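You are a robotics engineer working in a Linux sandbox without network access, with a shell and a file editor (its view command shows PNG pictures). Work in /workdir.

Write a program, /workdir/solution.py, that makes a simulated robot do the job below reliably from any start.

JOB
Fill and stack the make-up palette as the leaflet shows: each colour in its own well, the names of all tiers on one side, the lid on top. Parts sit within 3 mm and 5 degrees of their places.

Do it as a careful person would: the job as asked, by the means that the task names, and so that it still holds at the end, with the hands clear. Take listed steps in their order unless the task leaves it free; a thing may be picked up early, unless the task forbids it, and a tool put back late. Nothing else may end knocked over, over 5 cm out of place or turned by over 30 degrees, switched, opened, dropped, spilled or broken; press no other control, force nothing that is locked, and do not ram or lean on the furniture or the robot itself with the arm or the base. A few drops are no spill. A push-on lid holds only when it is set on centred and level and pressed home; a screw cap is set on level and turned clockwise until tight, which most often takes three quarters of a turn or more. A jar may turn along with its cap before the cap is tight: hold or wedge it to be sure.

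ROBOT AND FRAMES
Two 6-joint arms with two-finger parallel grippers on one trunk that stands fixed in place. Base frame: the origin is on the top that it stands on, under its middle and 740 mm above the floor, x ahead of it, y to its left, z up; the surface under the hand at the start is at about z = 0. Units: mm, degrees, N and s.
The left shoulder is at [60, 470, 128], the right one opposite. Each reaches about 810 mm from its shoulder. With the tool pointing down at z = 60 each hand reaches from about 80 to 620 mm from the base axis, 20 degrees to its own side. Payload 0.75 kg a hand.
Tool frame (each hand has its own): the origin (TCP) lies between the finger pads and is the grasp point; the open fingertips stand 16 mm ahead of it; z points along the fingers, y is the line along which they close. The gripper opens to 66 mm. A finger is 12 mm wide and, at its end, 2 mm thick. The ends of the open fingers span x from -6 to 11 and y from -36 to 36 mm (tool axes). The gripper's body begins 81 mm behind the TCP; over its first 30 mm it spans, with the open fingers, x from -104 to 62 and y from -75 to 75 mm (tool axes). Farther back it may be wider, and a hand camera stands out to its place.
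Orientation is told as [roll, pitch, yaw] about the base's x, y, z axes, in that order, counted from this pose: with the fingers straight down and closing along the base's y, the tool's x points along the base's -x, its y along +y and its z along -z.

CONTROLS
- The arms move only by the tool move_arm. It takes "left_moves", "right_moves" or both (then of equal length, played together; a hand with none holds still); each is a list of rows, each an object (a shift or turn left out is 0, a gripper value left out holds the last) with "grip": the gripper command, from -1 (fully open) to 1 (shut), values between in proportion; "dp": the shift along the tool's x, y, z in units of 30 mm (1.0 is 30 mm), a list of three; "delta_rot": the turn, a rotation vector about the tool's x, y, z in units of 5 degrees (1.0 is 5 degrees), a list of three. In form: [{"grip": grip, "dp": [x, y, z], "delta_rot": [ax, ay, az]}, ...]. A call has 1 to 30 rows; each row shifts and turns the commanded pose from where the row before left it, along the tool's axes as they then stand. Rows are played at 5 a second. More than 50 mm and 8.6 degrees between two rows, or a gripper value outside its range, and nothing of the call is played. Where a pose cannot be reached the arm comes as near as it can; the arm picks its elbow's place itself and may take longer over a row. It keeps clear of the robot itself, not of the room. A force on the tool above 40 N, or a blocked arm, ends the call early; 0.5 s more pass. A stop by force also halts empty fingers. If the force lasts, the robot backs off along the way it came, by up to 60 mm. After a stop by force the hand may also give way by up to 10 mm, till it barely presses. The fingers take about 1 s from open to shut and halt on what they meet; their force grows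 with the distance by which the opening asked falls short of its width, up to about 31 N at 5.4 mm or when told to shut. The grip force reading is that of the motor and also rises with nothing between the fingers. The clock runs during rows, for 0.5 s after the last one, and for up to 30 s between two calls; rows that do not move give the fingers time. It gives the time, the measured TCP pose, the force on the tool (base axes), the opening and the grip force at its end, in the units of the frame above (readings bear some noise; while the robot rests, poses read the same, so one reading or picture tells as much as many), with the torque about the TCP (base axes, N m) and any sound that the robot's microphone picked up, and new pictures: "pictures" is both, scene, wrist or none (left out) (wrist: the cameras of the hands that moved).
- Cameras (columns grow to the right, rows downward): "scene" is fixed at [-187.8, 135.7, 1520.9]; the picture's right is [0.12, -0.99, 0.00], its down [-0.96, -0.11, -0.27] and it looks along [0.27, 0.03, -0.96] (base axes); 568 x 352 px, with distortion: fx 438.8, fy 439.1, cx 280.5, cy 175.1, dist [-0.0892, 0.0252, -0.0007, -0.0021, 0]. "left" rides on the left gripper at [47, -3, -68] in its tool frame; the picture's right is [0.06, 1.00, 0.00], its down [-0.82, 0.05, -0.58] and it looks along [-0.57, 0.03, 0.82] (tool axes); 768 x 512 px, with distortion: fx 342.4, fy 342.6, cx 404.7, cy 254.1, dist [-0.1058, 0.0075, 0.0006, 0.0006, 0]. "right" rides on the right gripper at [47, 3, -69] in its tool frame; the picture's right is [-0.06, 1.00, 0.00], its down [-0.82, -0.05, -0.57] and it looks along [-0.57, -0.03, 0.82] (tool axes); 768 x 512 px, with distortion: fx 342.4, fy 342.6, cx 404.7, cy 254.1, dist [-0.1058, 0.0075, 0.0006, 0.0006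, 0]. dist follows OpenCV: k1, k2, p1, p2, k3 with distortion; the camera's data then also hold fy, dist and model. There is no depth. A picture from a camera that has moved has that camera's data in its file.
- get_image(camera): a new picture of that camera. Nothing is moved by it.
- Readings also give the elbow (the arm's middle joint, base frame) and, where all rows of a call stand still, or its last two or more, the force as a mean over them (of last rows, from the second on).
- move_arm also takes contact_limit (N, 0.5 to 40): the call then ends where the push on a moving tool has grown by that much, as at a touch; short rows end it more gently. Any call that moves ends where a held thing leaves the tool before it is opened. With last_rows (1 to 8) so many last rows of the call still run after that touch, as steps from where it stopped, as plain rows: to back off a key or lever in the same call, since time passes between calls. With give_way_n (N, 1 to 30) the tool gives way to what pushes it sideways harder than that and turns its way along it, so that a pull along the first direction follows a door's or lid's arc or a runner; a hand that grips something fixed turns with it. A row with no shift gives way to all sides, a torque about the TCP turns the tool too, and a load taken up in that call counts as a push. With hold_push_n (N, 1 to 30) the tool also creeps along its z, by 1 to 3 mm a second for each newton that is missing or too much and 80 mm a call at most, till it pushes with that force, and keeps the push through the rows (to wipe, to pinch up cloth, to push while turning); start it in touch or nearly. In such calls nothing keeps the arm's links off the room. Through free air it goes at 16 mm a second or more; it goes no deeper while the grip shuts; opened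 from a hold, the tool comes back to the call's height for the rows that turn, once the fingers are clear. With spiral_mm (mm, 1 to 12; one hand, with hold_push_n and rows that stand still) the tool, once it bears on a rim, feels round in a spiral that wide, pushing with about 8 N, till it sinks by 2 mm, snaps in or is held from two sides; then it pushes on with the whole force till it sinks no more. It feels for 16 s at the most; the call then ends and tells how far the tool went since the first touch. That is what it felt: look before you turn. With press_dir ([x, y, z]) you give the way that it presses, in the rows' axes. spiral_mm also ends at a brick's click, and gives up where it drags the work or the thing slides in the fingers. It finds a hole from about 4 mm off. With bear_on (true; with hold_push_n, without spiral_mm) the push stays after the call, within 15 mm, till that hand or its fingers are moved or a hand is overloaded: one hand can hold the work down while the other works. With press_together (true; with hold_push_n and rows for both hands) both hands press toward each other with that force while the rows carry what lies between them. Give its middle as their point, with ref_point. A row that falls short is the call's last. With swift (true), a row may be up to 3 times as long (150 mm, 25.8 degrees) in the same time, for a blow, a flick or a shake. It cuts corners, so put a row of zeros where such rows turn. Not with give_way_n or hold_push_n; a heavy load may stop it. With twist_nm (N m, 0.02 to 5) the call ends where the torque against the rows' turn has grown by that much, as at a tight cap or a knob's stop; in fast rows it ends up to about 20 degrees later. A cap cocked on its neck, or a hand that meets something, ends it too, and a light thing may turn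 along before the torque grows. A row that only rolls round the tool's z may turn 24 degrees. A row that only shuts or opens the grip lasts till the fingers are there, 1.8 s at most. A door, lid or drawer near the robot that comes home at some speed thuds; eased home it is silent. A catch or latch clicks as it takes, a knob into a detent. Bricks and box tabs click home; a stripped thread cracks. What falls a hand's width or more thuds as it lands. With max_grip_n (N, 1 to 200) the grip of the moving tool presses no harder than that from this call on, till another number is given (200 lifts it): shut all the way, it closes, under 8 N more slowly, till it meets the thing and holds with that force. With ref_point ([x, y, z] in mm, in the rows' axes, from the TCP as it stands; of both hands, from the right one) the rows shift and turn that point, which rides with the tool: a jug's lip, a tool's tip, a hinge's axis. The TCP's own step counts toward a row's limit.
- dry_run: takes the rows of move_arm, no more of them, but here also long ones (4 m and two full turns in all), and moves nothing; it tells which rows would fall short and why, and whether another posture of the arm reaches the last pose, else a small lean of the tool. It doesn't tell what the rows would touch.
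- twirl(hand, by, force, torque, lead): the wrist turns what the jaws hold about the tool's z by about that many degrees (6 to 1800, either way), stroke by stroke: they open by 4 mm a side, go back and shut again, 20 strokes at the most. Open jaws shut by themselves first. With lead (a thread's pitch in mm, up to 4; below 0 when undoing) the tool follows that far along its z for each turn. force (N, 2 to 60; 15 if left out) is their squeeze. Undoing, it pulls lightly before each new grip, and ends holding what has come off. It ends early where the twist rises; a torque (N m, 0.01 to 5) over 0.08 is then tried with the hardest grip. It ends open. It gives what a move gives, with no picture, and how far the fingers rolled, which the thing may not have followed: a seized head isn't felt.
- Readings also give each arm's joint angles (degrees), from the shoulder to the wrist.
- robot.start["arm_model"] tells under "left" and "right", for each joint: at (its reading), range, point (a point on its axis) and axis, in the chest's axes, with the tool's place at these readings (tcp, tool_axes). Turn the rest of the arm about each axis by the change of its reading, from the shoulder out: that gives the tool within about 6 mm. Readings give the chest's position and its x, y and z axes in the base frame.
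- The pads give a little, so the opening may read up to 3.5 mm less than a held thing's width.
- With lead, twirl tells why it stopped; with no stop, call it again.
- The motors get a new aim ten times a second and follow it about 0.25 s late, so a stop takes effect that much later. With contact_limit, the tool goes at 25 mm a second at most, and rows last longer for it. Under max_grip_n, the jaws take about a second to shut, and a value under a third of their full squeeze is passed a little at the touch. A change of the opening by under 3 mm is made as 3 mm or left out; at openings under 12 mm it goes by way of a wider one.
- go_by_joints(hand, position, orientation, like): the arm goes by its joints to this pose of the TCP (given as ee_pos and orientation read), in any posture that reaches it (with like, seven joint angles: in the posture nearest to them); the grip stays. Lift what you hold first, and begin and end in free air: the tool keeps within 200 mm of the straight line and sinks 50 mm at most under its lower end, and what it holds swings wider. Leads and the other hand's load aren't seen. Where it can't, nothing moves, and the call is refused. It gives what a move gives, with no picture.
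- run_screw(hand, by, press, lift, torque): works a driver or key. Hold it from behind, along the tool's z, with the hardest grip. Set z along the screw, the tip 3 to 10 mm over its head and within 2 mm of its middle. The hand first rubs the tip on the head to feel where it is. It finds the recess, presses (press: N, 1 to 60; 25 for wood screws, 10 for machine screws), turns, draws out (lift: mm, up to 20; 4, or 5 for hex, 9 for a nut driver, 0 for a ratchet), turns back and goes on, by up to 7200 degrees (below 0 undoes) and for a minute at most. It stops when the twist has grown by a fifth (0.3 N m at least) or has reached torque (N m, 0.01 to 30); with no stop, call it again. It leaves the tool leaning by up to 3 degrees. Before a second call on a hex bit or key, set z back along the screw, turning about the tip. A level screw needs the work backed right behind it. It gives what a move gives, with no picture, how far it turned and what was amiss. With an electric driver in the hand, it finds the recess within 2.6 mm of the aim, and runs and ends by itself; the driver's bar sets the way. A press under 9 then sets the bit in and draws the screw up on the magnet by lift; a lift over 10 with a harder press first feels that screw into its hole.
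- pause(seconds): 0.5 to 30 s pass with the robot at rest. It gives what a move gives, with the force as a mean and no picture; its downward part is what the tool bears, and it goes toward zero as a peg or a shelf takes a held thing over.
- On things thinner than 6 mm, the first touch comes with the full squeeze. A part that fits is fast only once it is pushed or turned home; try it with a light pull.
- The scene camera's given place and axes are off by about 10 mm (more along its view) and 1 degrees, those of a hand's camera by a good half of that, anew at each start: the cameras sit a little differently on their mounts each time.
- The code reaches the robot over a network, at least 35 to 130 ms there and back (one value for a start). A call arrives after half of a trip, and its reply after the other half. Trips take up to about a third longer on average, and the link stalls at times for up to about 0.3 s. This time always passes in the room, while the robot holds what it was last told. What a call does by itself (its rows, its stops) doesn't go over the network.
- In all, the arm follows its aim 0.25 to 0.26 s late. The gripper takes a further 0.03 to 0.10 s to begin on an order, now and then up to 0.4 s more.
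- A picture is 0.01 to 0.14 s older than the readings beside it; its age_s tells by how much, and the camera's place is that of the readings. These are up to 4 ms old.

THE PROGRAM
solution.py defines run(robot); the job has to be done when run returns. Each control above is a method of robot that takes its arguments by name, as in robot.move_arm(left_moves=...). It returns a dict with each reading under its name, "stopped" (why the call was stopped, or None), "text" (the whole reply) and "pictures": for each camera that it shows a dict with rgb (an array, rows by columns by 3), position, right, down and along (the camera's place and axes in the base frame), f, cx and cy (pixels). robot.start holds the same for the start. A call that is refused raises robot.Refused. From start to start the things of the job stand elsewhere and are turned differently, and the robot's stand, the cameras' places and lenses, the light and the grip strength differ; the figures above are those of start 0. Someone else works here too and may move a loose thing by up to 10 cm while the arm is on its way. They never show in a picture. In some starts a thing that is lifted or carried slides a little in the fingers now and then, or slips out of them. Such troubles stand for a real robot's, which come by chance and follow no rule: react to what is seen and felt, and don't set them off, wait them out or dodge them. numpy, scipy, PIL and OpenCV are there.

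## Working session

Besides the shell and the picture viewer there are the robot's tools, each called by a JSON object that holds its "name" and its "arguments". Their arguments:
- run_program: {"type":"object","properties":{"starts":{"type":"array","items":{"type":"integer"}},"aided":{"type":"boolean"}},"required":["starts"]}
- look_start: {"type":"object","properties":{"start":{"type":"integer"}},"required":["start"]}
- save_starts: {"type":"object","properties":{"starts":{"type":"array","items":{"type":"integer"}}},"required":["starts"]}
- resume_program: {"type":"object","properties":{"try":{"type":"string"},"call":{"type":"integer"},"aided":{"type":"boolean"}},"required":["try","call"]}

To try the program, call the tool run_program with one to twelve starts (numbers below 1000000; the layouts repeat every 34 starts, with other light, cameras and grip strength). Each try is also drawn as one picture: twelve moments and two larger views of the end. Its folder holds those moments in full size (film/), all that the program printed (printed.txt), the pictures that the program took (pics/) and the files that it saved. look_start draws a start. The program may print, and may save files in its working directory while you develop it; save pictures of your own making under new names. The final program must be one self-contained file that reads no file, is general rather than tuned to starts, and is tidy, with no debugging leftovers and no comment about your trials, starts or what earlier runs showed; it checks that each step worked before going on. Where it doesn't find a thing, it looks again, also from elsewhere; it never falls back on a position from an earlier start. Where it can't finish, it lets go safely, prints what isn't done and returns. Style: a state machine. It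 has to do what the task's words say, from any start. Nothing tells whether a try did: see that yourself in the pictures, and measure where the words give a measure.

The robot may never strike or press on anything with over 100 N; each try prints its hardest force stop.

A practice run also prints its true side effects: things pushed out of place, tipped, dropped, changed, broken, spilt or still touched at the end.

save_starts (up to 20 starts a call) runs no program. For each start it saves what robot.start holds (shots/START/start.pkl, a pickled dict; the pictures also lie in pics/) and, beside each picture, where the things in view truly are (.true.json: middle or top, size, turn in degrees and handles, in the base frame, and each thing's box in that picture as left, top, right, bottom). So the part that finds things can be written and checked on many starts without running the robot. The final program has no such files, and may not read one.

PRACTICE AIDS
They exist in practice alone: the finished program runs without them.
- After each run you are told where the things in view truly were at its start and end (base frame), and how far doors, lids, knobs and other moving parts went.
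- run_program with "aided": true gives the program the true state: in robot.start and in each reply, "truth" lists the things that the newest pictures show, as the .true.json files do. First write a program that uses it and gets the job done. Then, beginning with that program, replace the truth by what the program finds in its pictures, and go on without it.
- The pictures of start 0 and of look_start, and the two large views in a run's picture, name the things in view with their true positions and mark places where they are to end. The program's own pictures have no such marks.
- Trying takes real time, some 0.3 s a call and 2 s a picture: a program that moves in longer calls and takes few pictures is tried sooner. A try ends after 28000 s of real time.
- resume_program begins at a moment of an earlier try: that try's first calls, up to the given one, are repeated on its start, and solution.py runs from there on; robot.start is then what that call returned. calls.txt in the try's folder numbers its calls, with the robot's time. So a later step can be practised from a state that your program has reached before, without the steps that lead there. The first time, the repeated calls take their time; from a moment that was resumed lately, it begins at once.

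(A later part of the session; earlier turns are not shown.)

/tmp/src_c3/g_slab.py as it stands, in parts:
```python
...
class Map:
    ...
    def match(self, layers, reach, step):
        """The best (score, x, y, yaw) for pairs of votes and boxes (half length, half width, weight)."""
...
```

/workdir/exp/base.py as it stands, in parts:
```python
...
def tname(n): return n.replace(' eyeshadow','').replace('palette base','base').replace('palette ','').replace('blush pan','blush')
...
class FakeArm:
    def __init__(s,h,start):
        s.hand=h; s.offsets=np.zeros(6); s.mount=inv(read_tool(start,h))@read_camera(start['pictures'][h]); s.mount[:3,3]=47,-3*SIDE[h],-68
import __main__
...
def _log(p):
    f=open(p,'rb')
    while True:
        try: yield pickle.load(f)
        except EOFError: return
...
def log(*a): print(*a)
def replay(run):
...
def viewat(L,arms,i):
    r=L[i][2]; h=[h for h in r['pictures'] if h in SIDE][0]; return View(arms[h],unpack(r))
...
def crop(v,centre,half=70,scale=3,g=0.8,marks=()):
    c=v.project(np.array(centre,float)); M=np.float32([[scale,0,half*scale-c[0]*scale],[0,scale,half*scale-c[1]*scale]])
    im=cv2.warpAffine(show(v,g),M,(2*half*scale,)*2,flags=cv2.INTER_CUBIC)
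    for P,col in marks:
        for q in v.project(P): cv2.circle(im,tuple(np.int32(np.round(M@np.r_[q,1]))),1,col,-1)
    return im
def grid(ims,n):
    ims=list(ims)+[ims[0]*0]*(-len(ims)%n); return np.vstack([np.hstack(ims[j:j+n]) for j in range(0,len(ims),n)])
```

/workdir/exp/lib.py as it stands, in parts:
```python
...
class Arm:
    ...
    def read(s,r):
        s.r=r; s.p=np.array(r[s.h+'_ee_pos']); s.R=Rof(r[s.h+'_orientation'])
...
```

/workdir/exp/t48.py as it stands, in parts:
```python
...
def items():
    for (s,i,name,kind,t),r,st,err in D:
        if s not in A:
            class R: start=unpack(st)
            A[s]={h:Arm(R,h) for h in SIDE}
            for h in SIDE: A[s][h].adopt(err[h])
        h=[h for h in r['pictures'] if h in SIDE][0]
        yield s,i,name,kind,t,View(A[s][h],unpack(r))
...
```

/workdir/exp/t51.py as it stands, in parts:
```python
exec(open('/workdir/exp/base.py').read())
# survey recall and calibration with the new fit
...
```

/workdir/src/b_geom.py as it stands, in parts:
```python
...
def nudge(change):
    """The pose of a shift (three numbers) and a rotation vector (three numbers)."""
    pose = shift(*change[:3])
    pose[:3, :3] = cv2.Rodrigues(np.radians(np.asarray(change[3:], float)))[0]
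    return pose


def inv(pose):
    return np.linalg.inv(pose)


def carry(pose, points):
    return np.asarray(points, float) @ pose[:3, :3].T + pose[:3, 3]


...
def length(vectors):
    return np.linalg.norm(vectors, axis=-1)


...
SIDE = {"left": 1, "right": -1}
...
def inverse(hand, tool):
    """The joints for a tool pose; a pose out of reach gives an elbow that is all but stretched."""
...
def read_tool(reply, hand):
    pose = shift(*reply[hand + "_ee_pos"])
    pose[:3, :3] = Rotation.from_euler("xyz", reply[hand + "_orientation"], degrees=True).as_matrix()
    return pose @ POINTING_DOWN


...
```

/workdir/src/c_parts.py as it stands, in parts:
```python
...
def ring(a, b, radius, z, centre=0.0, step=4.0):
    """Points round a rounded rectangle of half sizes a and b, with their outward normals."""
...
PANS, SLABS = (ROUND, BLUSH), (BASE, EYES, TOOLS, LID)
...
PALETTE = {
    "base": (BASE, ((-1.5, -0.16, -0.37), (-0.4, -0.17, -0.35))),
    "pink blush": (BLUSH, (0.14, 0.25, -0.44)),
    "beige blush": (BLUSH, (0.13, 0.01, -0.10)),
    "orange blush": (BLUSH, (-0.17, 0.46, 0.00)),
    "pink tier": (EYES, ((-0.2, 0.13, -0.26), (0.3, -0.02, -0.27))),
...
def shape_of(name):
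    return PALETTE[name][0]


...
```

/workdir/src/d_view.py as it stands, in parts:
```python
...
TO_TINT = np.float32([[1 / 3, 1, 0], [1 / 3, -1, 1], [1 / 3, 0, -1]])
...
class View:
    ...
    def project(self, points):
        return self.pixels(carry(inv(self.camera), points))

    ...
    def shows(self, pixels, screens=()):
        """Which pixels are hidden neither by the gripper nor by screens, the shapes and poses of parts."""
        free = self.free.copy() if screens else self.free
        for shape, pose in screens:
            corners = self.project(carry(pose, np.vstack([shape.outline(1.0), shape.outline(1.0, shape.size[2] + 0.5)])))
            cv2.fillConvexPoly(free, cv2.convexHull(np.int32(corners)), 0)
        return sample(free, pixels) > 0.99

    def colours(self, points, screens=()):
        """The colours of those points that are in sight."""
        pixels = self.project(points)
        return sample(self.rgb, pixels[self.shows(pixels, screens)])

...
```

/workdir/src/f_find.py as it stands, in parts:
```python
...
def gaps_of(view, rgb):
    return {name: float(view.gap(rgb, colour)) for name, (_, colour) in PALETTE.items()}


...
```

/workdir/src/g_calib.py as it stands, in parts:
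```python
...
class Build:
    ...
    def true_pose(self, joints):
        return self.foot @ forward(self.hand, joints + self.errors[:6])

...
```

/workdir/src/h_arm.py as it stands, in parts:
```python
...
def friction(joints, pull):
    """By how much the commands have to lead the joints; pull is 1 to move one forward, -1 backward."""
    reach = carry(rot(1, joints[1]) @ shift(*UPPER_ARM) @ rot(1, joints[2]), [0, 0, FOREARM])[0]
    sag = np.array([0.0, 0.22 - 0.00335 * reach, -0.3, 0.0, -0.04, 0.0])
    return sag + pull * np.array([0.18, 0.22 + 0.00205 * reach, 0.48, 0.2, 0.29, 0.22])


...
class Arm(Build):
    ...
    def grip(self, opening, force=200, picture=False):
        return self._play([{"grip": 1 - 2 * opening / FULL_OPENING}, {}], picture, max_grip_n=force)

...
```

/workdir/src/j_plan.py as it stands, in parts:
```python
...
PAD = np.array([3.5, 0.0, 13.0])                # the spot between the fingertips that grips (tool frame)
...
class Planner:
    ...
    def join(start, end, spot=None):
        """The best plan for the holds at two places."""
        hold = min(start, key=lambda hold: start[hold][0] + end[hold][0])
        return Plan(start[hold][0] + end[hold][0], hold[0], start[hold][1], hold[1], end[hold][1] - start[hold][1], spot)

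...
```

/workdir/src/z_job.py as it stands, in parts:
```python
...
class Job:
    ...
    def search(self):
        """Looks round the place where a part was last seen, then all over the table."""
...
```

```bash
cd /workdir && cat > exp/sumry.py <<'EOF'
import sys,glob,re,numpy as np
np.set_printoptions(precision=2,suppress=True,linewidth=200)
vec=lambda s:np.array(s.split(),float)
G=[];H=[];A=[];D=[];C=[];N=[]
for d in sorted(sum((glob.glob(f'/workdir/runs/{p}*') for p in sys.argv[1:]),[])):
    T=open(d+'/out.txt').read().splitlines(); st='';ev=[];n=0
    for l in T:
        m=re.match(r'([A-Z_]+) (.*) \[call (\d+)\]',l)
        if m:
            st=m; 
            if m[1]=='LOWER': n=0
            continue
        if l.startswith('  at grasp'): A.append(vec(re.search(r'\[(.*?)\]',l)[1]))
        elif l.startswith('  at '): n+=1
        elif l.startswith('  gripped'): G.append(vec(re.search(r'\[(.*?)\]',l)[1]))
        elif l.startswith('  down'): D.append(vec(re.search(r'\[(.*?)\]',l)[1])); N.append(n)
        elif l.startswith('  held'):
            s=float(re.search(r'slid (\S+)',l)[1]); H.append(s)
            if s>2: ev.append(f'   ~{st[2]}@{st[3]} '+l.strip()[:90])
        elif l.startswith('  STOPPED') and 'LOWER' in st[1]: ev.append(f'   ~{st[2]}@{st[3]} '+l.strip()[:70])
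        elif l.startswith('  check'):
            m=re.search(r'TRUE \[(.*?)\] yaw (\S+) tilt (\S+)',l)
            if m and (abs(vec(m[1])).max()>1.9 or float(m[3])>0): ev.append(f'   !{st[2]}@{st[3]} '+l.strip()[:110])
        elif not l.startswith(' '): ev.append(f'   {st[1]}@{st[3]} '+l[:110])
    print(d.split('/')[-1],'calls',st[3],'relays',sum('spot [' in l for l in T)); print('\n'.join(ev))
for n,x in (('at grasp',A),('gripped',G),('down',D)):
    x=np.array(x); print(n,len(x),'xy',np.percentile(np.hypot(x[:,0],x[:,1]),[50,90,100]),'z',np.percentile(x[:,2],[0,10,50,90,100]))
print('stages',np.bincount(N),'slid',np.percentile(H,[50,90,97]))
EOF
python3 exp/sumry.py 017
```

```text
017_start13 calls 624 relays 2
   ALIGN@47 pink blush: it does not sit well in the fingers
   APPROACH@173 red pan: the red pan is not where it was
   ALIGN@231 silver pan: it does not sit well in the fingers
   ALIGN@251 silver pan: it does not sit well in the fingers
   ALIGN@269 silver pan: it does not sit well in the fingers
   ALIGN@286 silver pan: it does not sit well in the fingers
   ALIGN@390 white tier: the teal tier is not where it was
   ALIGN@411 white tier: the teal tier is not where it was
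   ALIGN@431 white tier: the teal tier is not where it was
   ALIGN@450 white tier: the teal tier is not where it was
   ALIGN@472 white tier: the teal tier is not where it was
   ALIGN@491 white tier: the teal tier is not where it was
   ALIGN@514 white tier: the teal tier is not where it was
   FINISH@624 The palette is filled and closed.
017_start3 calls 703 relays 4
   LOWER@47 pink blush: it does not go down
   ALIGN@137 yellow pan: it does not sit well in the fingers
   ALIGN@156 yellow pan: it does not sit well in the fingers
   !yellow pan@185 check [-0.34 -0.47  1.77] tilt 17.7 high 5.9 q 1.0 TRUE [-3.5 -1.5 -2. ] yaw -44 tilt 17
   CHECK@185 yellow pan: it does not sit in its place
   ALIGN@195 yellow pan: it does not sit well in the fingers
   ~brown pan@261 held [0.11 0.2  1.75] [ 0.96 -2.99 -0.  ] slid 2.5 q 0.58 opening 26.0
   ALIGN@294 silver pan: it does not sit well in the fingers
   ALIGN@311 silver pan: it does not sit well in the fingers
   ALIGN@329 silver pan: it does not sit well in the fingers
   ALIGN@381 blue pan: it does not sit well in the fingers
   ALIGN@398 blue pan: it does not sit well in the fingers
   ALIGN@414 blue pan: it does not sit well in the fingers
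   ALIGN@433 blue pan: it does not sit well in the fingers
   ALIGN@453 blue pan: it does not sit well in the fingers
   ALIGN@473 blue pan: it does not sit well in the fingers
   ~blue pan@489 held [-1.09  0.62  1.48] [ 0.42 -0.49 -0.  ] slid 2.1 q 0.67 opening 25.7
   ALIGN@489 blue pan: it does not sit well in the fingers
   ~black pan@541 held [ 1.45  1.84 -2.68] [ 0.12  0.15 -0.  ] slid 3.6 q 0.61 opening 25.9
   ~first applicator@591 held [-1.02 -0.07 -1.25] [-0.08  1.61 -0.92] slid 2.7 q 0.65 opening 10.3
   ALIGN@591 first applicator: it does not sit well in the fingers
   GRASP@604 first applicator: the fingers did not get it
   ~first applicator@630 held [ 0.29 -0.13 -0.97] [-0.63 -2.11 -0.27] slid 2.4 q 0.72 opening 10.3
   ~lid@694 held [ 1.88 -0.02 -0.58] [0.1  0.38 0.03] slid 2.3 q 0.87 opening 53.6
   FINISH@703 The palette is filled and closed.
017_start6 calls 476 relays 0
   ALIGN@65 beige blush: it does not sit well in the fingers
   ALIGN@85 beige blush: it does not sit well in the fingers
   ~silver pan@258 held [ 0.75  0.88 -1.48] [-1.98 -0.12 -0.  ] slid 2.3 q 0.64 opening 26.0
   ALIGN@258 silver pan: it does not sit well in the fingers
   ALIGN@353 black pan: it does not sit well in the fingers
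   ~first applicator@406 held [ 0.04  0.03 -0.73] [ 0.2  -2.23 -0.77] slid 2.3 q 0.69 opening 10.2
   ALIGN@406 first applicator: it does not sit well in the fingers
   !second applicator@451 check [0.77 0.63 0.14] tilt 3.3 high 2.3 q 0.66 TRUE [-93.8  -0.4   0. ] yaw 0 tilt 0
   GRASP@454 lid: the fingers did not get it
   APPROACH@459 lid: the lid is not where it was
   FINISH@476 The palette is filled and closed.
017_start8 calls 574 relays 0
   ALIGN@46 pink blush: it does not sit well in the fingers
   LOWER@83 beige blush: it does not go down
   APPROACH@134 cream pan: the cream pan is not where it was
   ~cream pan@144 held [-1.81 -0.01  1.38] [-3.54  1.54 -0.01] slid 2.9 q 0.56 opening 25.8
   LOWER@145 cream pan: it does not go down
   ~cream pan@151 held [ 2.83 -0.05 -0.38] [  2.71 -12.32   0.22] slid 4.6 q 0.61 opening 25.8
   !cream pan@160 check [ 0.48 -0.32  0.98] tilt 2.4 high 1.5 q 1.0 TRUE [ 51.5 165.8 -32. ] yaw -171 tilt 0
   LOWER@185 orange pan: it does not go down
   APPROACH@253 silver pan: the silver pan is not where it was
   LOWER@272 silver pan: it does not go down
   !silver pan@286 check [-0.01  0.88 -0.3 ] tilt 5.2 high 0.9 q 0.92 TRUE [ -0.3   0.6 -16. ] yaw -10 tilt 0
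   ALIGN@348 black pan: it does not sit well in the fingers
   ~second applicator@417 held [ 0.7  -0.18 -1.35] [ 0.48 -1.9   0.31] slid 2.8 q 0.7 opening 10.4
   ALIGN@417 second applicator: the white tier is not where it was
   ~second applicator@441 held [-0.31 -0.07 -0.99] [ 0.16 -2.47 -0.34] slid 2.7 q 0.69 opening 10.0
   ALIGN@441 second applicator: the white tier is not where it was
   ALIGN@463 second applicator: it does not sit well in the fingers
   ALIGN@484 second applicator: it does not sit well in the fingers
   ~second applicator@501 held [-0.32  0.09 -0.81] [ 0.56 -2.3  -0.48] slid 2.4 q 0.67 opening 10.0
   ALIGN@501 second applicator: the white tier is not where it was
   ~second applicator@525 held [ 0.37 -0.72 -0.86] [-1.25 -1.03  1.21] slid 2.2 q 0.68 opening 10.0
   ALIGN@525 second applicator: the white tier is not where it was
   ~lid@566 held [ 1.8  -0.06 -0.59] [ 0.32  0.2  -0.02] slid 2.1 q 0.86 opening 53.6
   FINISH@574 The palette is filled and closed.
at grasp 124 xy [1.01 1.75 3.94] z [-5.83 -2.59  0.03  1.59  9.41]
gripped 122 xy [0.73 1.74 7.25] z [-5.95  0.07  1.53  4.09  7.9 ]
down 127 xy [0.78 1.73 3.8 ] z [-1.25 -0.08  0.56  2.72  4.75]
stages [ 0  0 53 23 24  6 21] slid [0.7 2.1 2.7]
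```

View /workdir/runs/017_start3/film.png

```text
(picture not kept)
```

```bash
cd /workdir && head -12 runs/017_start8/out.txt | cut -c1-120; awk '/CHOOSE.*call 13[0-9]/{f=1} f' runs/017_start8/out.txt | head -22 | cut -c1-140; awk '/APPROACH.*call 253/{f=1} f' runs/017_start8/out.txt | head -12 | cut -c1-140
cat > exp/t52.py <<'EOF'
exec(open('/workdir/exp/base.py').read())
L,arms=replay('017_start8'); ims=[]
P={'cream pan':(116,23),'silver pan':(363,-438)}
for i in list(range(1,39))+[135,136,137,138,139,254,255,256,257,258]:
    if not L[i][2].get('pictures'): continue
    v=viewat(L,arms,i)
    for n,p in P.items():
        c=np.array([*p,11.]); px=v.project(c)
        if v.shows(px[None])[0] and length(c-v.camera[:3,3])<450 and carry(inv(v.camera),c)[2]>0:
            rgb=np.median(v.colours(c+ring(6,6,6,0)[0]),0); g=gaps_of(v,rgb)
            print(len(ims),i,n,rgb.round(),np.exp(v.wood).round(),(np.log(rgb+4)-v.wood)@TO_TINT,'cream %.2f silver %.2f'%(g['cream pan'],g['silver pan']))
            ims.append(crop(v,c,half=50,scale=2,g=1))
cv2.imwrite('v/a.png',grid(ims,8))
EOF
timeout 570 python3 exp/t52.py | grep -v calib
```

```text
SURVEY base [call 0]
  calibration [(array([0.29, 0.57]), np.float64(0.99), array([-1.3 , -0.18, -0.56,  3.72, -0.52, -1.79,  6.63,  4.22, -8
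  found base [284.15  30.66  -1.11] 84.6
  found pink tier [127.3  289.48  -0.79] 25.3
  found cream pan [ 362.45 -437.35    0.  ] 152.5
  found teal tier [283.13 299.36  -0.09] 87.3
  found white tier [ 135.74 -267.85   -0.37] 128.5
  found first applicator [ 194.11 -136.94   -0.73] -0.9
  found second applicator [439.06 -49.48  -0.57] 9.8
  found lid [ 317.87 -222.85    0.08] 114.5
  missing set() front 525.0
CHOOSE base [call 38]
CHOOSE pink tier [call 134]
  plan right turn 0 0 pitch 0 cost 0.0 spot False
APPROACH cream pan [call 134]
  sight cream pan [ 362.18 -437.27    0.5 ] 156.4 moved [0.28 0.06 0.5 ] tilt 0.0 q 1.0 False
cream pan: the cream pan is not where it was
CHOOSE cream pan [call 136]
SEARCH cream pan [call 136]
  found cream pan [ 362.17 -437.36    0.  ] 87.4
CHOOSE cream pan [call 138]
  plan right turn 0 0 pitch 0 cost 0.0 spot False
APPROACH cream pan [call 138]
  sight cream pan [ 362.04 -437.13    0.5 ] 148.7 moved [ 0.22 -0.14  0.5 ] tilt 0.0 q 1.0 True
GRASP cream pan [call 139]
  at grasp [ 0.41 -0.16  0.01]
  gripped 25.8 [ 0.34 -0.1   0.23] [-0.55 -0.12 -0.18] q 0.64
LIFT cream pan [call 143]
ALIGN cream pan [call 144]
  held [-1.81 -0.01  1.38] [-3.54  1.54 -0.01] slid 2.9 q 0.56 opening 25.8
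  sight pink tier [284.8   31.39  15.27] 84.7 moved [ 0.41 -0.48  0.33] tilt 0.0 q 0.64 True
LOWER cream pan [call 145]
  at 14 miss 1.15 [-0.85 -0.7  -1.43]
  at 11 miss 0.39 [-0.25  0.3  -0.83]
APPROACH silver pan [call 253]
  sight silver pan [ 363.09 -437.01    0.01] 34.0 moved [ 1.68 -0.15  0.01] tilt 0.0 q 0.03 False
silver pan: the silver pan is not where it was
CHOOSE silver pan [call 255]
SEARCH silver pan [call 255]
  found silver pan [117.03  23.97   0.  ] 42.6
CHOOSE silver pan [call 265]
  plan left turn 330 -330 pitch 0 cost 0.0 spot False
APPROACH silver pan [call 265]
  sight silver pan [116.46  24.24   0.48] 35.5 moved [-0.32  0.54  0.48] tilt 0.0 q 1.0 True
GRASP silver pan [call 266]
  at grasp [-0.65 -0.11 -1.16]
0 7 cream pan [254. 254. 254.] [291. 228. 162.] [ 0.16 -0.24 -0.34] cream 0.00 silver 0.00
1 9 cream pan [254. 254. 254.] [289. 227. 163.] [ 0.16 -0.24 -0.33] cream 0.00 silver 0.00
2 13 cream pan [254. 254. 254.] [280. 222. 162.] [ 0.18 -0.23 -0.31] cream 0.00 silver 0.01
3 22 silver pan [229. 220. 223.] [228. 184. 135.] [ 0.25 -0.18 -0.32] cream 1.05 silver 0.14
4 24 cream pan [254. 254. 253.] [251. 203. 149.] [ 0.27 -0.21 -0.3 ] cream 0.07 silver 0.24
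5 26 cream pan [255. 254. 255.] [267. 214. 155.] [ 0.22 -0.22 -0.32] cream 0.00 silver 0.11
6 29 cream pan [255. 255. 255.] [268. 213. 154.] [ 0.23 -0.23 -0.32] cream 0.00 silver 0.12
7 30 cream pan [255. 254. 251.] [243. 197. 148.] [ 0.29 -0.21 -0.28] cream 0.07 silver 0.31
8 31 cream pan [255. 255. 251.] [234. 189. 139.] [ 0.34 -0.22 -0.29] cream 0.22 silver 0.43
9 33 silver pan [254. 255. 254.] [241. 196. 147.] [ 0.3  -0.21 -0.28] cream 0.11 silver 0.33
10 34 silver pan [227. 216. 219.] [244. 199. 149.] [ 0.15 -0.16 -0.3 ] cream 1.02 silver 0.20
11 35 silver pan [244. 237. 240.] [224. 183. 136.] [ 0.32 -0.18 -0.31] cream 0.95 silver 0.35
12 36 silver pan [228. 216. 220.] [260. 208. 151.] [ 0.11 -0.17 -0.34] cream 1.28 silver 0.05
13 37 silver pan [217. 206. 207.] [238. 193. 143.] [ 0.13 -0.16 -0.3 ] cream 1.03 silver 0.18
14 136 silver pan [250. 245. 248.] [233. 189. 143.] [ 0.31 -0.19 -0.29] cream 1.33 silver 0.37
15 137 silver pan [219. 207. 209.] [277. 218. 156.] [ 0.02 -0.18 -0.35] cream 1.50 silver 0.18
16 138 silver pan [255. 255. 255.] [249. 202. 152.] [ 0.27 -0.21 -0.29] cream 0.04 silver 0.25
17 139 silver pan [255. 253. 254.] [243. 197. 148.] [ 0.29 -0.2  -0.29] cream 0.08 silver 0.29
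18 255 silver pan [234. 187. 135.] [242. 194. 142.] [-0.02  0.    0.  ] cream 2.15 silver 2.56
19 256 silver pan [215. 170. 121.] [233. 189. 140.] [-0.09  0.02  0.03] cream 2.46 silver 2.81
20 257 silver pan [255. 240. 189.] [295. 236. 171.] [ 0.01 -0.16 -0.09] cream 1.07 silver 1.47
21 258 silver pan [227. 186. 140.] [223. 181. 135.] [ 0.05 -0.01 -0.01] cream 1.90 silver 2.38
```

View /workdir/v/a.png

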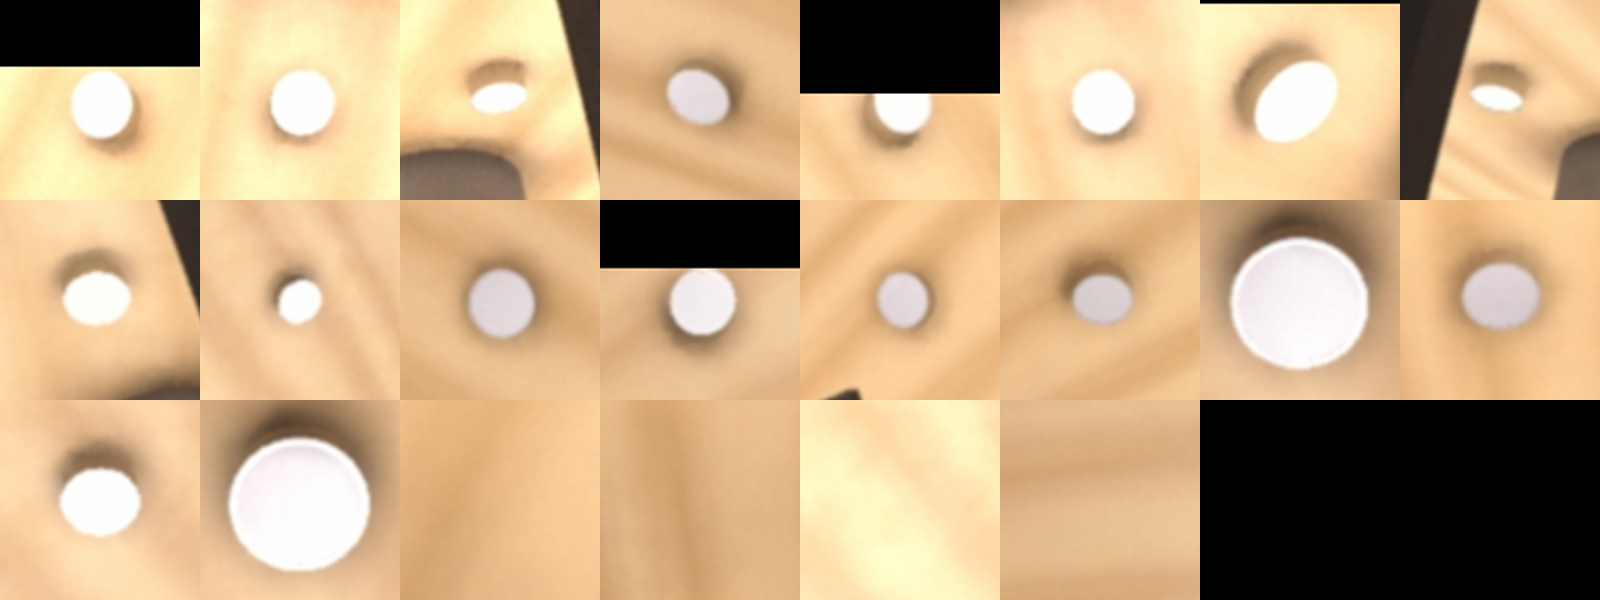

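```bash
cd /workdir && cat > exp/t53.py <<'EOF'
exec(open('/workdir/exp/base.py').read())
R=[]
for run in ('017_start3','017_start6','017_start8','017_start13'):
    L,arms=replay(run); W={h:[] for h in SIDE}
    for i in range(1,39):
        if L[i][2].get('pictures'): v=viewat(L,arms,i); W[v.arm.hand].append(v.wood@TO_TINT)
    W={h:np.median(w,0) for h,w in W.items()}; print(run,W)
    for i in range(39,len(L)):
        if not L[i][2].get('pictures'): continue
        h=list(L[i][2]['pictures'])[0]
        if L[i][2][h+'_width']>50: continue
        tool=arms[h].true_pose(inverse(h,read_tool(L[i][2],h))); pad=carry(tool,PAD)
        for t in L[i][2]['truth']:
            n=tname(t['name'])
            if n in PALETTE and shape_of(n) in PANS and length(np.array(t['centre'])-pad)<10:
                v=viewat(L,arms,i); rgb=np.median(v.colours(pad+[0,0,2]+ring(6,6,6,0)[0]),0)
                R.append((run,i,n,'grip' if 'max_grip_n' in L[i][1] else 'over',rgb,np.log(rgb+4)@TO_TINT-W[h],(np.log(rgb+4)-v.wood)@TO_TINT,gaps_of(v,rgb)))
    del L
pickle.dump(R,open('v/heldcol.pkl','wb'))
for n in PALETTE:
    for kind in ('grip',):
        x=np.array([np.r_[e[5],e[6]] for e in R if e[2]==n and e[3]==kind])
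        if len(x):
            mar=[min(g for o,g in e[7].items() if o!=n and shape_of(o) is shape_of(n))-e[7][n] for e in R if e[2]==n and e[3]==kind]
            print(f'{n:13}',len(x),x[:,:3].min(0),x[:,:3].max(0),'| view',x[:,3:].min(0),x[:,3:].max(0),'margin',np.round(min(mar),2),PALETTE[n][1])
EOF
timeout 570 python3 exp/t53.py | grep -v calib
```

```text
017_start3 {'left': array([4.94, 0.26, 0.39], dtype=float32), 'right': array([4.99, 0.25, 0.37], dtype=float32)}
017_start6 {'left': array([5.19, 0.17, 0.34], dtype=float32), 'right': array([5.15, 0.23, 0.36], dtype=float32)}
017_start8 {'left': array([5.3 , 0.24, 0.33], dtype=float32), 'right': array([5.23, 0.21, 0.31], dtype=float32)}
017_start13 {'left': array([5.01, 0.2 , 0.3 ], dtype=float32), 'right': array([4.98, 0.21, 0.28], dtype=float32)}
pink blush    6 [-0.45  0.31 -0.44] [-0.11  0.32 -0.42] | view [-0.38  0.3  -0.45] [-0.08  0.32 -0.41] margin 2.53 (0.14, 0.25, -0.44)
beige blush   6 [-0.67  0.03 -0.06] [-0.12  0.07 -0.03] | view [-0.44  0.02 -0.07] [-0.06  0.06 -0.05] margin 1.13 (0.13, 0.01, -0.1)
orange blush  4 [-0.71  0.54  0.01] [-0.64  0.57  0.02] | view [-0.6   0.54  0.01] [-0.42  0.57  0.05] margin 2.7 (-0.17, 0.46, 0.0)
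cream pan     4 [-0.42 -0.11 -0.17] [ 0.01 -0.08 -0.12] | view [-0.18 -0.12 -0.17] [ 0.   -0.09 -0.13] margin 0.04 (0.35, -0.15, -0.18)
yellow pan    8 [-1.13 -0.    0.82] [-0.54  0.09  0.94] | view [-0.75 -0.04  0.8 ] [-0.5   0.08  0.96] margin 1.51 (-0.13, 0.01, 0.81)
orange pan    4 [-0.85  0.46  0.38] [-0.67  0.49  0.43] | view [-0.8   0.46  0.37] [-0.57  0.49  0.43] margin 3.3 (-0.28, 0.42, 0.44)
red pan       4 [-1.36  0.89 -0.4 ] [-0.92  0.98 -0.35] | view [-1.13  0.89 -0.41] [-0.91  0.96 -0.36] margin 3.87 (-0.61, 0.98, -0.42)
brown pan     4 [-1.28  0.15 -0.12] [-0.87  0.17 -0.08] | view [-1.14  0.15 -0.13] [-0.83  0.16 -0.09] margin 2.16 (-0.68, 0.17, -0.09)
silver pan    12 [-0.2  -0.18 -0.34] [ 0.21 -0.15 -0.31] | view [-0.01 -0.18 -0.36] [ 0.32 -0.17 -0.3 ] margin 0.54 ((0.05, -0.17, -0.33), (0.2, -0.17, -0.33))
green pan     4 [-1.13 -0.78  0.25] [-0.69 -0.74  0.28] | view [-0.91 -0.78  0.25] [-0.69 -0.74  0.28] margin 3.41 (-0.35, -0.78, 0.26)
blue pan      11 [-1.13 -0.65 -0.91] [-0.83 -0.59 -0.84] | view [-0.89 -0.67 -0.92] [-0.65 -0.6  -0.85] margin 3.71 (-0.26, -0.66, -0.89)
purple pan    4 [-0.93  0.31 -1.03] [-0.7   0.34 -1.  ] | view [-0.77  0.3  -1.03] [-0.62  0.34 -0.98] margin 2.75 (-0.21, 0.35, -1.04)
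black pan     6 [-1.61 -0.16 -0.33] [-1.15 -0.13 -0.29] | view [-1.42 -0.17 -0.35] [-1.19 -0.14 -0.3 ] margin 2.43 (-0.93, -0.16, -0.34)
```

```bash
cd /workdir && cat > exp/t54.py <<'EOF'
exec(open('/workdir/exp/base.py').read())
D=[]
for run in ('017_start3','017_start6','017_start8','017_start13'):
    L=[(n,k,{a:b for a,b in r.items() if a not in('pictures','truth')}) for n,k,r in _log(f'/workdir/runs/{run}/log.pk')]
    states={}
    for l in open(f'runs/{run}/out.txt'):
        import re; m=re.match(r'([A-Z_]+) (.*) \[call (\d+)\]',l)
        if m: states[int(m[3])+1]=(m[1],m[2])
    aim={h:read_tool(L[0][2],h) for h in SIDE}; st=None
    for i,(n,k,r) in enumerate(L):
        st=states.get(i,st)
        for h in SIDE:
            if h+'_moves' in k and 'refused' not in r:
                path=[]
                for row in k[h+'_moves']:
                    if 'dp' in row: aim[h]=aim[h]@nudge(np.r_[np.array(row['dp'])*30,np.array(row['delta_rot'])*5])
                    path.append(inverse(h,aim[h]))
                D.append(dict(run=run,i=i,h=h,state=st,path=np.array(path),q0=inverse(h,read_tool(L[i-1][2],h)),q=inverse(h,read_tool(r,h)),stopped=r['stopped'],F=r[h+'_contact_force'],grip=k.get('max_grip_n'),width=r[h+'_width'],dt=r['time_s']-L[i-1][2]['time_s'],limit=k.get('contact_limit'),p0=L[i-1][2][h+'_ee_pos'],p=r[h+'_ee_pos']))
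                if r['stopped']: aim[h]=read_tool(r,h); print(run,i,r['stopped'])
pickle.dump(D,open('v/moves.pkl','wb'))
x=np.array([np.array(d['p'])-d['p0'] for d in D if d['grip'] and d['grip']<100 and d['state'][0]=='GRASP']); print('grip dz',np.percentile(x[:,2],[0,10,50,90,100]))
n=0
for a,d in zip(D,D[1:]):
    if d['run']=='017_start3' and 380<=d['i']<412:
        print(d['i'],d['h'][0],d['state'][0][:5],len(d['path']),'dq',(d['q']-d['q0'])[[0,1,2,4]],'lead',(d['path'][-1]-d['q'])[[0,1,2,4]],'model+',friction(d['q'],1)[1:3],'-',friction(d['q'],-1)[1:3],'z',d['p'][2],d['F'][2])
EOF
timeout 570 python3 exp/t54.py; awk '/CHOOSE.*call 37[0-9]/{f=1} f' runs/017_start3/out.txt | head -60 | grep "grasp\|gripped\|plan\|held"| cut -c1-140
```

```text
grip dz [-5.3 -2.9 -1.2 -0.3  3. ]
380 r GRASP 2 dq [ 0.02  0.58 -0.35  0.57] lead [ 0.03 -1.02  0.31 -0.48] model+ [-0.28  0.18] - [-3.01 -0.78] z 19.6 0.4
381 r LIFT 5 dq [-0.08 -2.02 -3.24  4.51] lead [ 0.11 -3.26 -0.08 -0.07] model+ [-0.28  0.18] - [-3.01 -0.78] z 56.9 -3.2
382 r ALIGN 17 dq [44.88  0.91 -9.81 17.21] lead [ 0.23 -0.51 -0.6   0.2 ] model+ [-0.29  0.18] - [-3.04 -0.78] z 95.8 -2.4
383 r PUT_B 2 dq [ 0.    0.04 -0.09  0.05] lead [ 0.23 -0.55 -0.52  0.15] model+ [-0.29  0.18] - [-3.04 -0.78] z 95.9 -2.4
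384 r LIFT 5 dq [-0.01  0.37 -6.19  5.54] lead [ 0.23 -0.06 -1.71  0.89] model+ [-0.29  0.18] - [-3.04 -0.78] z 124.6 -3.6
385 r LIFT 17 dq [-45.03   0.02  14.97 -21.47] lead [ 0.02 -0.73  0.62 -0.57] model+ [-0.29  0.18] - [-3.03 -0.78] z 47.9 2.1
386 r LOWER 5 dq [ 0.04  0.02  2.64 -2.67] lead [ 0.22 -0.99  0.05 -0.23] model+ [-0.29  0.18] - [-3.02 -0.78] z 34.1 1.2
387 r LOWER 4 dq [ 0.24 -0.01  0.01 -0.24] lead [ 0.15 -0.77 -0.04 -0.53] model+ [-0.29  0.18] - [-3.02 -0.78] z 34.3 0.5
388 r LOWER 4 dq [-0.07  0.48 -0.17 -0.21] lead [-0.07 -0.97  0.41 -1.05] model+ [-0.29  0.18] - [-3.02 -0.78] z 30.4 0.7
389 r LOWER 4 dq [-0.02  0.53  0.63 -1.86] lead [-0.04 -0.76  0.66 -0.61] model+ [-0.29  0.18] - [-3.02 -0.78] z 22.8 2.4
390 r LOWER 4 dq [ 0.01  0.12  0.21 -0.32] lead [-0.04 -0.72  0.65 -0.63] model+ [-0.29  0.18] - [-3.02 -0.78] z 20.6 2.3
391 r RELEA 2 dq [-0.05  0.04  0.11 -0.11] lead [ 0.   -0.76  0.53 -0.52] model+ [-0.29  0.18] - [-3.02 -0.78] z 19.7 1.9
392 r RELEA 5 dq [-0.04 -1.38 -0.69  1.6 ] lead [ 0.04 -2.88 -0.79  0.29] model+ [-0.29  0.18] - [-3.01 -0.78] z 37.3 -2.5
393 r APPRO 4 dq [ 0.13 -1.78 -4.27  5.8 ] lead [ 0.34 -2.77 -0.41 -0.05] model+ [-0.28  0.18] - [-3.01 -0.78] z 76.8 -2.9
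394 r GRASP 5 dq [ 0.17  1.92  3.06 -4.23] lead [ 0.39 -0.31 -0.08 -0.36] model+ [-0.29  0.18] - [-3.02 -0.78] z 41.3 2.3
395 r GRASP 4 dq [ 0.03  0.7   0.31 -1.77] lead [ 0.3  -0.56  0.35 -0.39] model+ [-0.29  0.18] - [-3.03 -0.78] z 33.8 2.7
396 r GRASP 4 dq [-0.02  0.16  1.69 -1.73] lead [ 0.2  -0.38 -0.08 -0.1 ] model+ [-0.29  0.18] - [-3.02 -0.78] z 23.5 1.9
397 r GRASP 2 dq [ 0.09  0.27 -0.06  0.1 ] lead [ 0.12 -0.65 -0.02 -0.2 ] model+ [-0.29  0.18] - [-3.02 -0.78] z 20.8 3.9
398 r LIFT 5 dq [-0.05 -1.61 -4.03  5.  ] lead [ 0.16 -3.39  0.3  -0.26] model+ [-0.29  0.18] - [-3.02 -0.78] z 58.0 -3.8
399 r ALIGN 17 dq [44.36 -0.61 -6.89 15.27] lead [ 0.3  -0.11 -1.65  0.99] model+ [-0.29  0.18] - [-3.03 -0.78] z 96.8 -2.4
400 r PUT_B 2 dq [ 0.03 -0.04  0.07 -0.08] lead [ 0.27 -0.08 -1.72  1.08] model+ [-0.29  0.18] - [-3.03 -0.78] z 96.9 -2.0
401 r LIFT 5 dq [ 0.02  0.56 -6.52  5.93] lead [ 0.24  0.04 -1.87  1.03] model+ [-0.29  0.18] - [-3.03 -0.78] z 125.3 -3.3
402 r LIFT 17 dq [-44.68   1.24  12.92 -20.28] lead [ 0.03 -0.75  0.49 -0.39] model+ [-0.29  0.18] - [-3.04 -0.78] z 47.3 2.4
403 r LOWER 5 dq [ 0.12  0.04  1.7  -1.99] lead [ 0.19 -1.26  0.76 -0.58] model+ [-0.29  0.18] - [-3.03 -0.78] z 38.4 1.8
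404 r LOWER 4 dq [-0.01 -0.03  1.03 -1.13] lead [ 0.27 -1.39  0.57 -0.51] model+ [-0.29  0.18] - [-3.03 -0.78] z 33.6 2.8
405 r LOWER 4 dq [ 0.03 -0.01  0.27 -0.49] lead [ 0.32 -0.73  0.38 -0.39] model+ [-0.29  0.18] - [-3.02 -0.78] z 32.6 2.1
406 r LOWER 4 dq [ 0.1   0.51  1.36 -1.99] lead [ 0.22 -0.51  0.02 -0.12] model+ [-0.29  0.18] - [-3.02 -0.78] z 20.8 1.3
407 r RELEA 2 dq [-0.04  0.2  -0.2   0.24] lead [ 0.27 -0.71  0.22 -0.36] model+ [-0.29  0.18] - [-3.02 -0.78] z 19.7 1.6
408 r RELEA 5 dq [ 0.   -1.01 -1.6   2.29] lead [ 0.26 -3.21 -0.2  -0.25] model+ [-0.29  0.18] - [-3.02 -0.78] z 38.1 -3.1
409 r APPRO 4 dq [ 0.22 -1.61 -3.69  4.72] lead [ 0.42 -3.17 -0.35  0.04] model+ [-0.29  0.18] - [-3.02 -0.78] z 73.3 -3.3
410 r GRASP 5 dq [ 0.15  1.2   3.01 -3.49] lead [ 0.33 -0.81  0.95 -1.03] model+ [-0.29  0.18] - [-3.02 -0.78] z 45.2 2.3
411 r GRASP 4 dq [ 0.02  0.53  1.46 -2.59] lead [ 0.14 -1.    1.   -0.89] model+ [-0.29  0.18] - [-3.02 -0.78] z 33.2 3.3
  plan right turn 345 -315 pitch -20 cost 5.4 spot False
  at grasp [-0.97  0.75  0.45]
  gripped 25.7 [ 2.08 -0.64  4.13] [-0.79 -0.64 -0.15] q 0.72
  held [-0.42  0.82  0.54] [ 2.02 -0.36  0.  ] slid 1.4 q 0.67 opening 25.7
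  plan right turn 345 -315 pitch -20 cost 5.1 spot False
  at grasp [-0.98  0.31 -0.35]
  gripped 25.7 [ 1.33 -0.49  2.81] [-0.88 -0.34 -0.14] q 0.69
  held [-0.    0.75  0.27] [ 2.13 -0.72  0.  ] slid 1.1 q 0.69 opening 25.7
  plan right turn 345 -315 pitch -20 cost 5.2 spot False
  at grasp [1.06 1.21 1.59]
  gripped 25.7 [ 0.29 -0.08  3.56] [-0.15 -0.17 -0.24] q 0.69
  held [0.29 0.55 0.02] [ 1.71 -1.08  0.  ] slid 0.8 q 0.67 opening 25.7
  plan right turn 345 -315 pitch -20 cost 5.2 spot False
```

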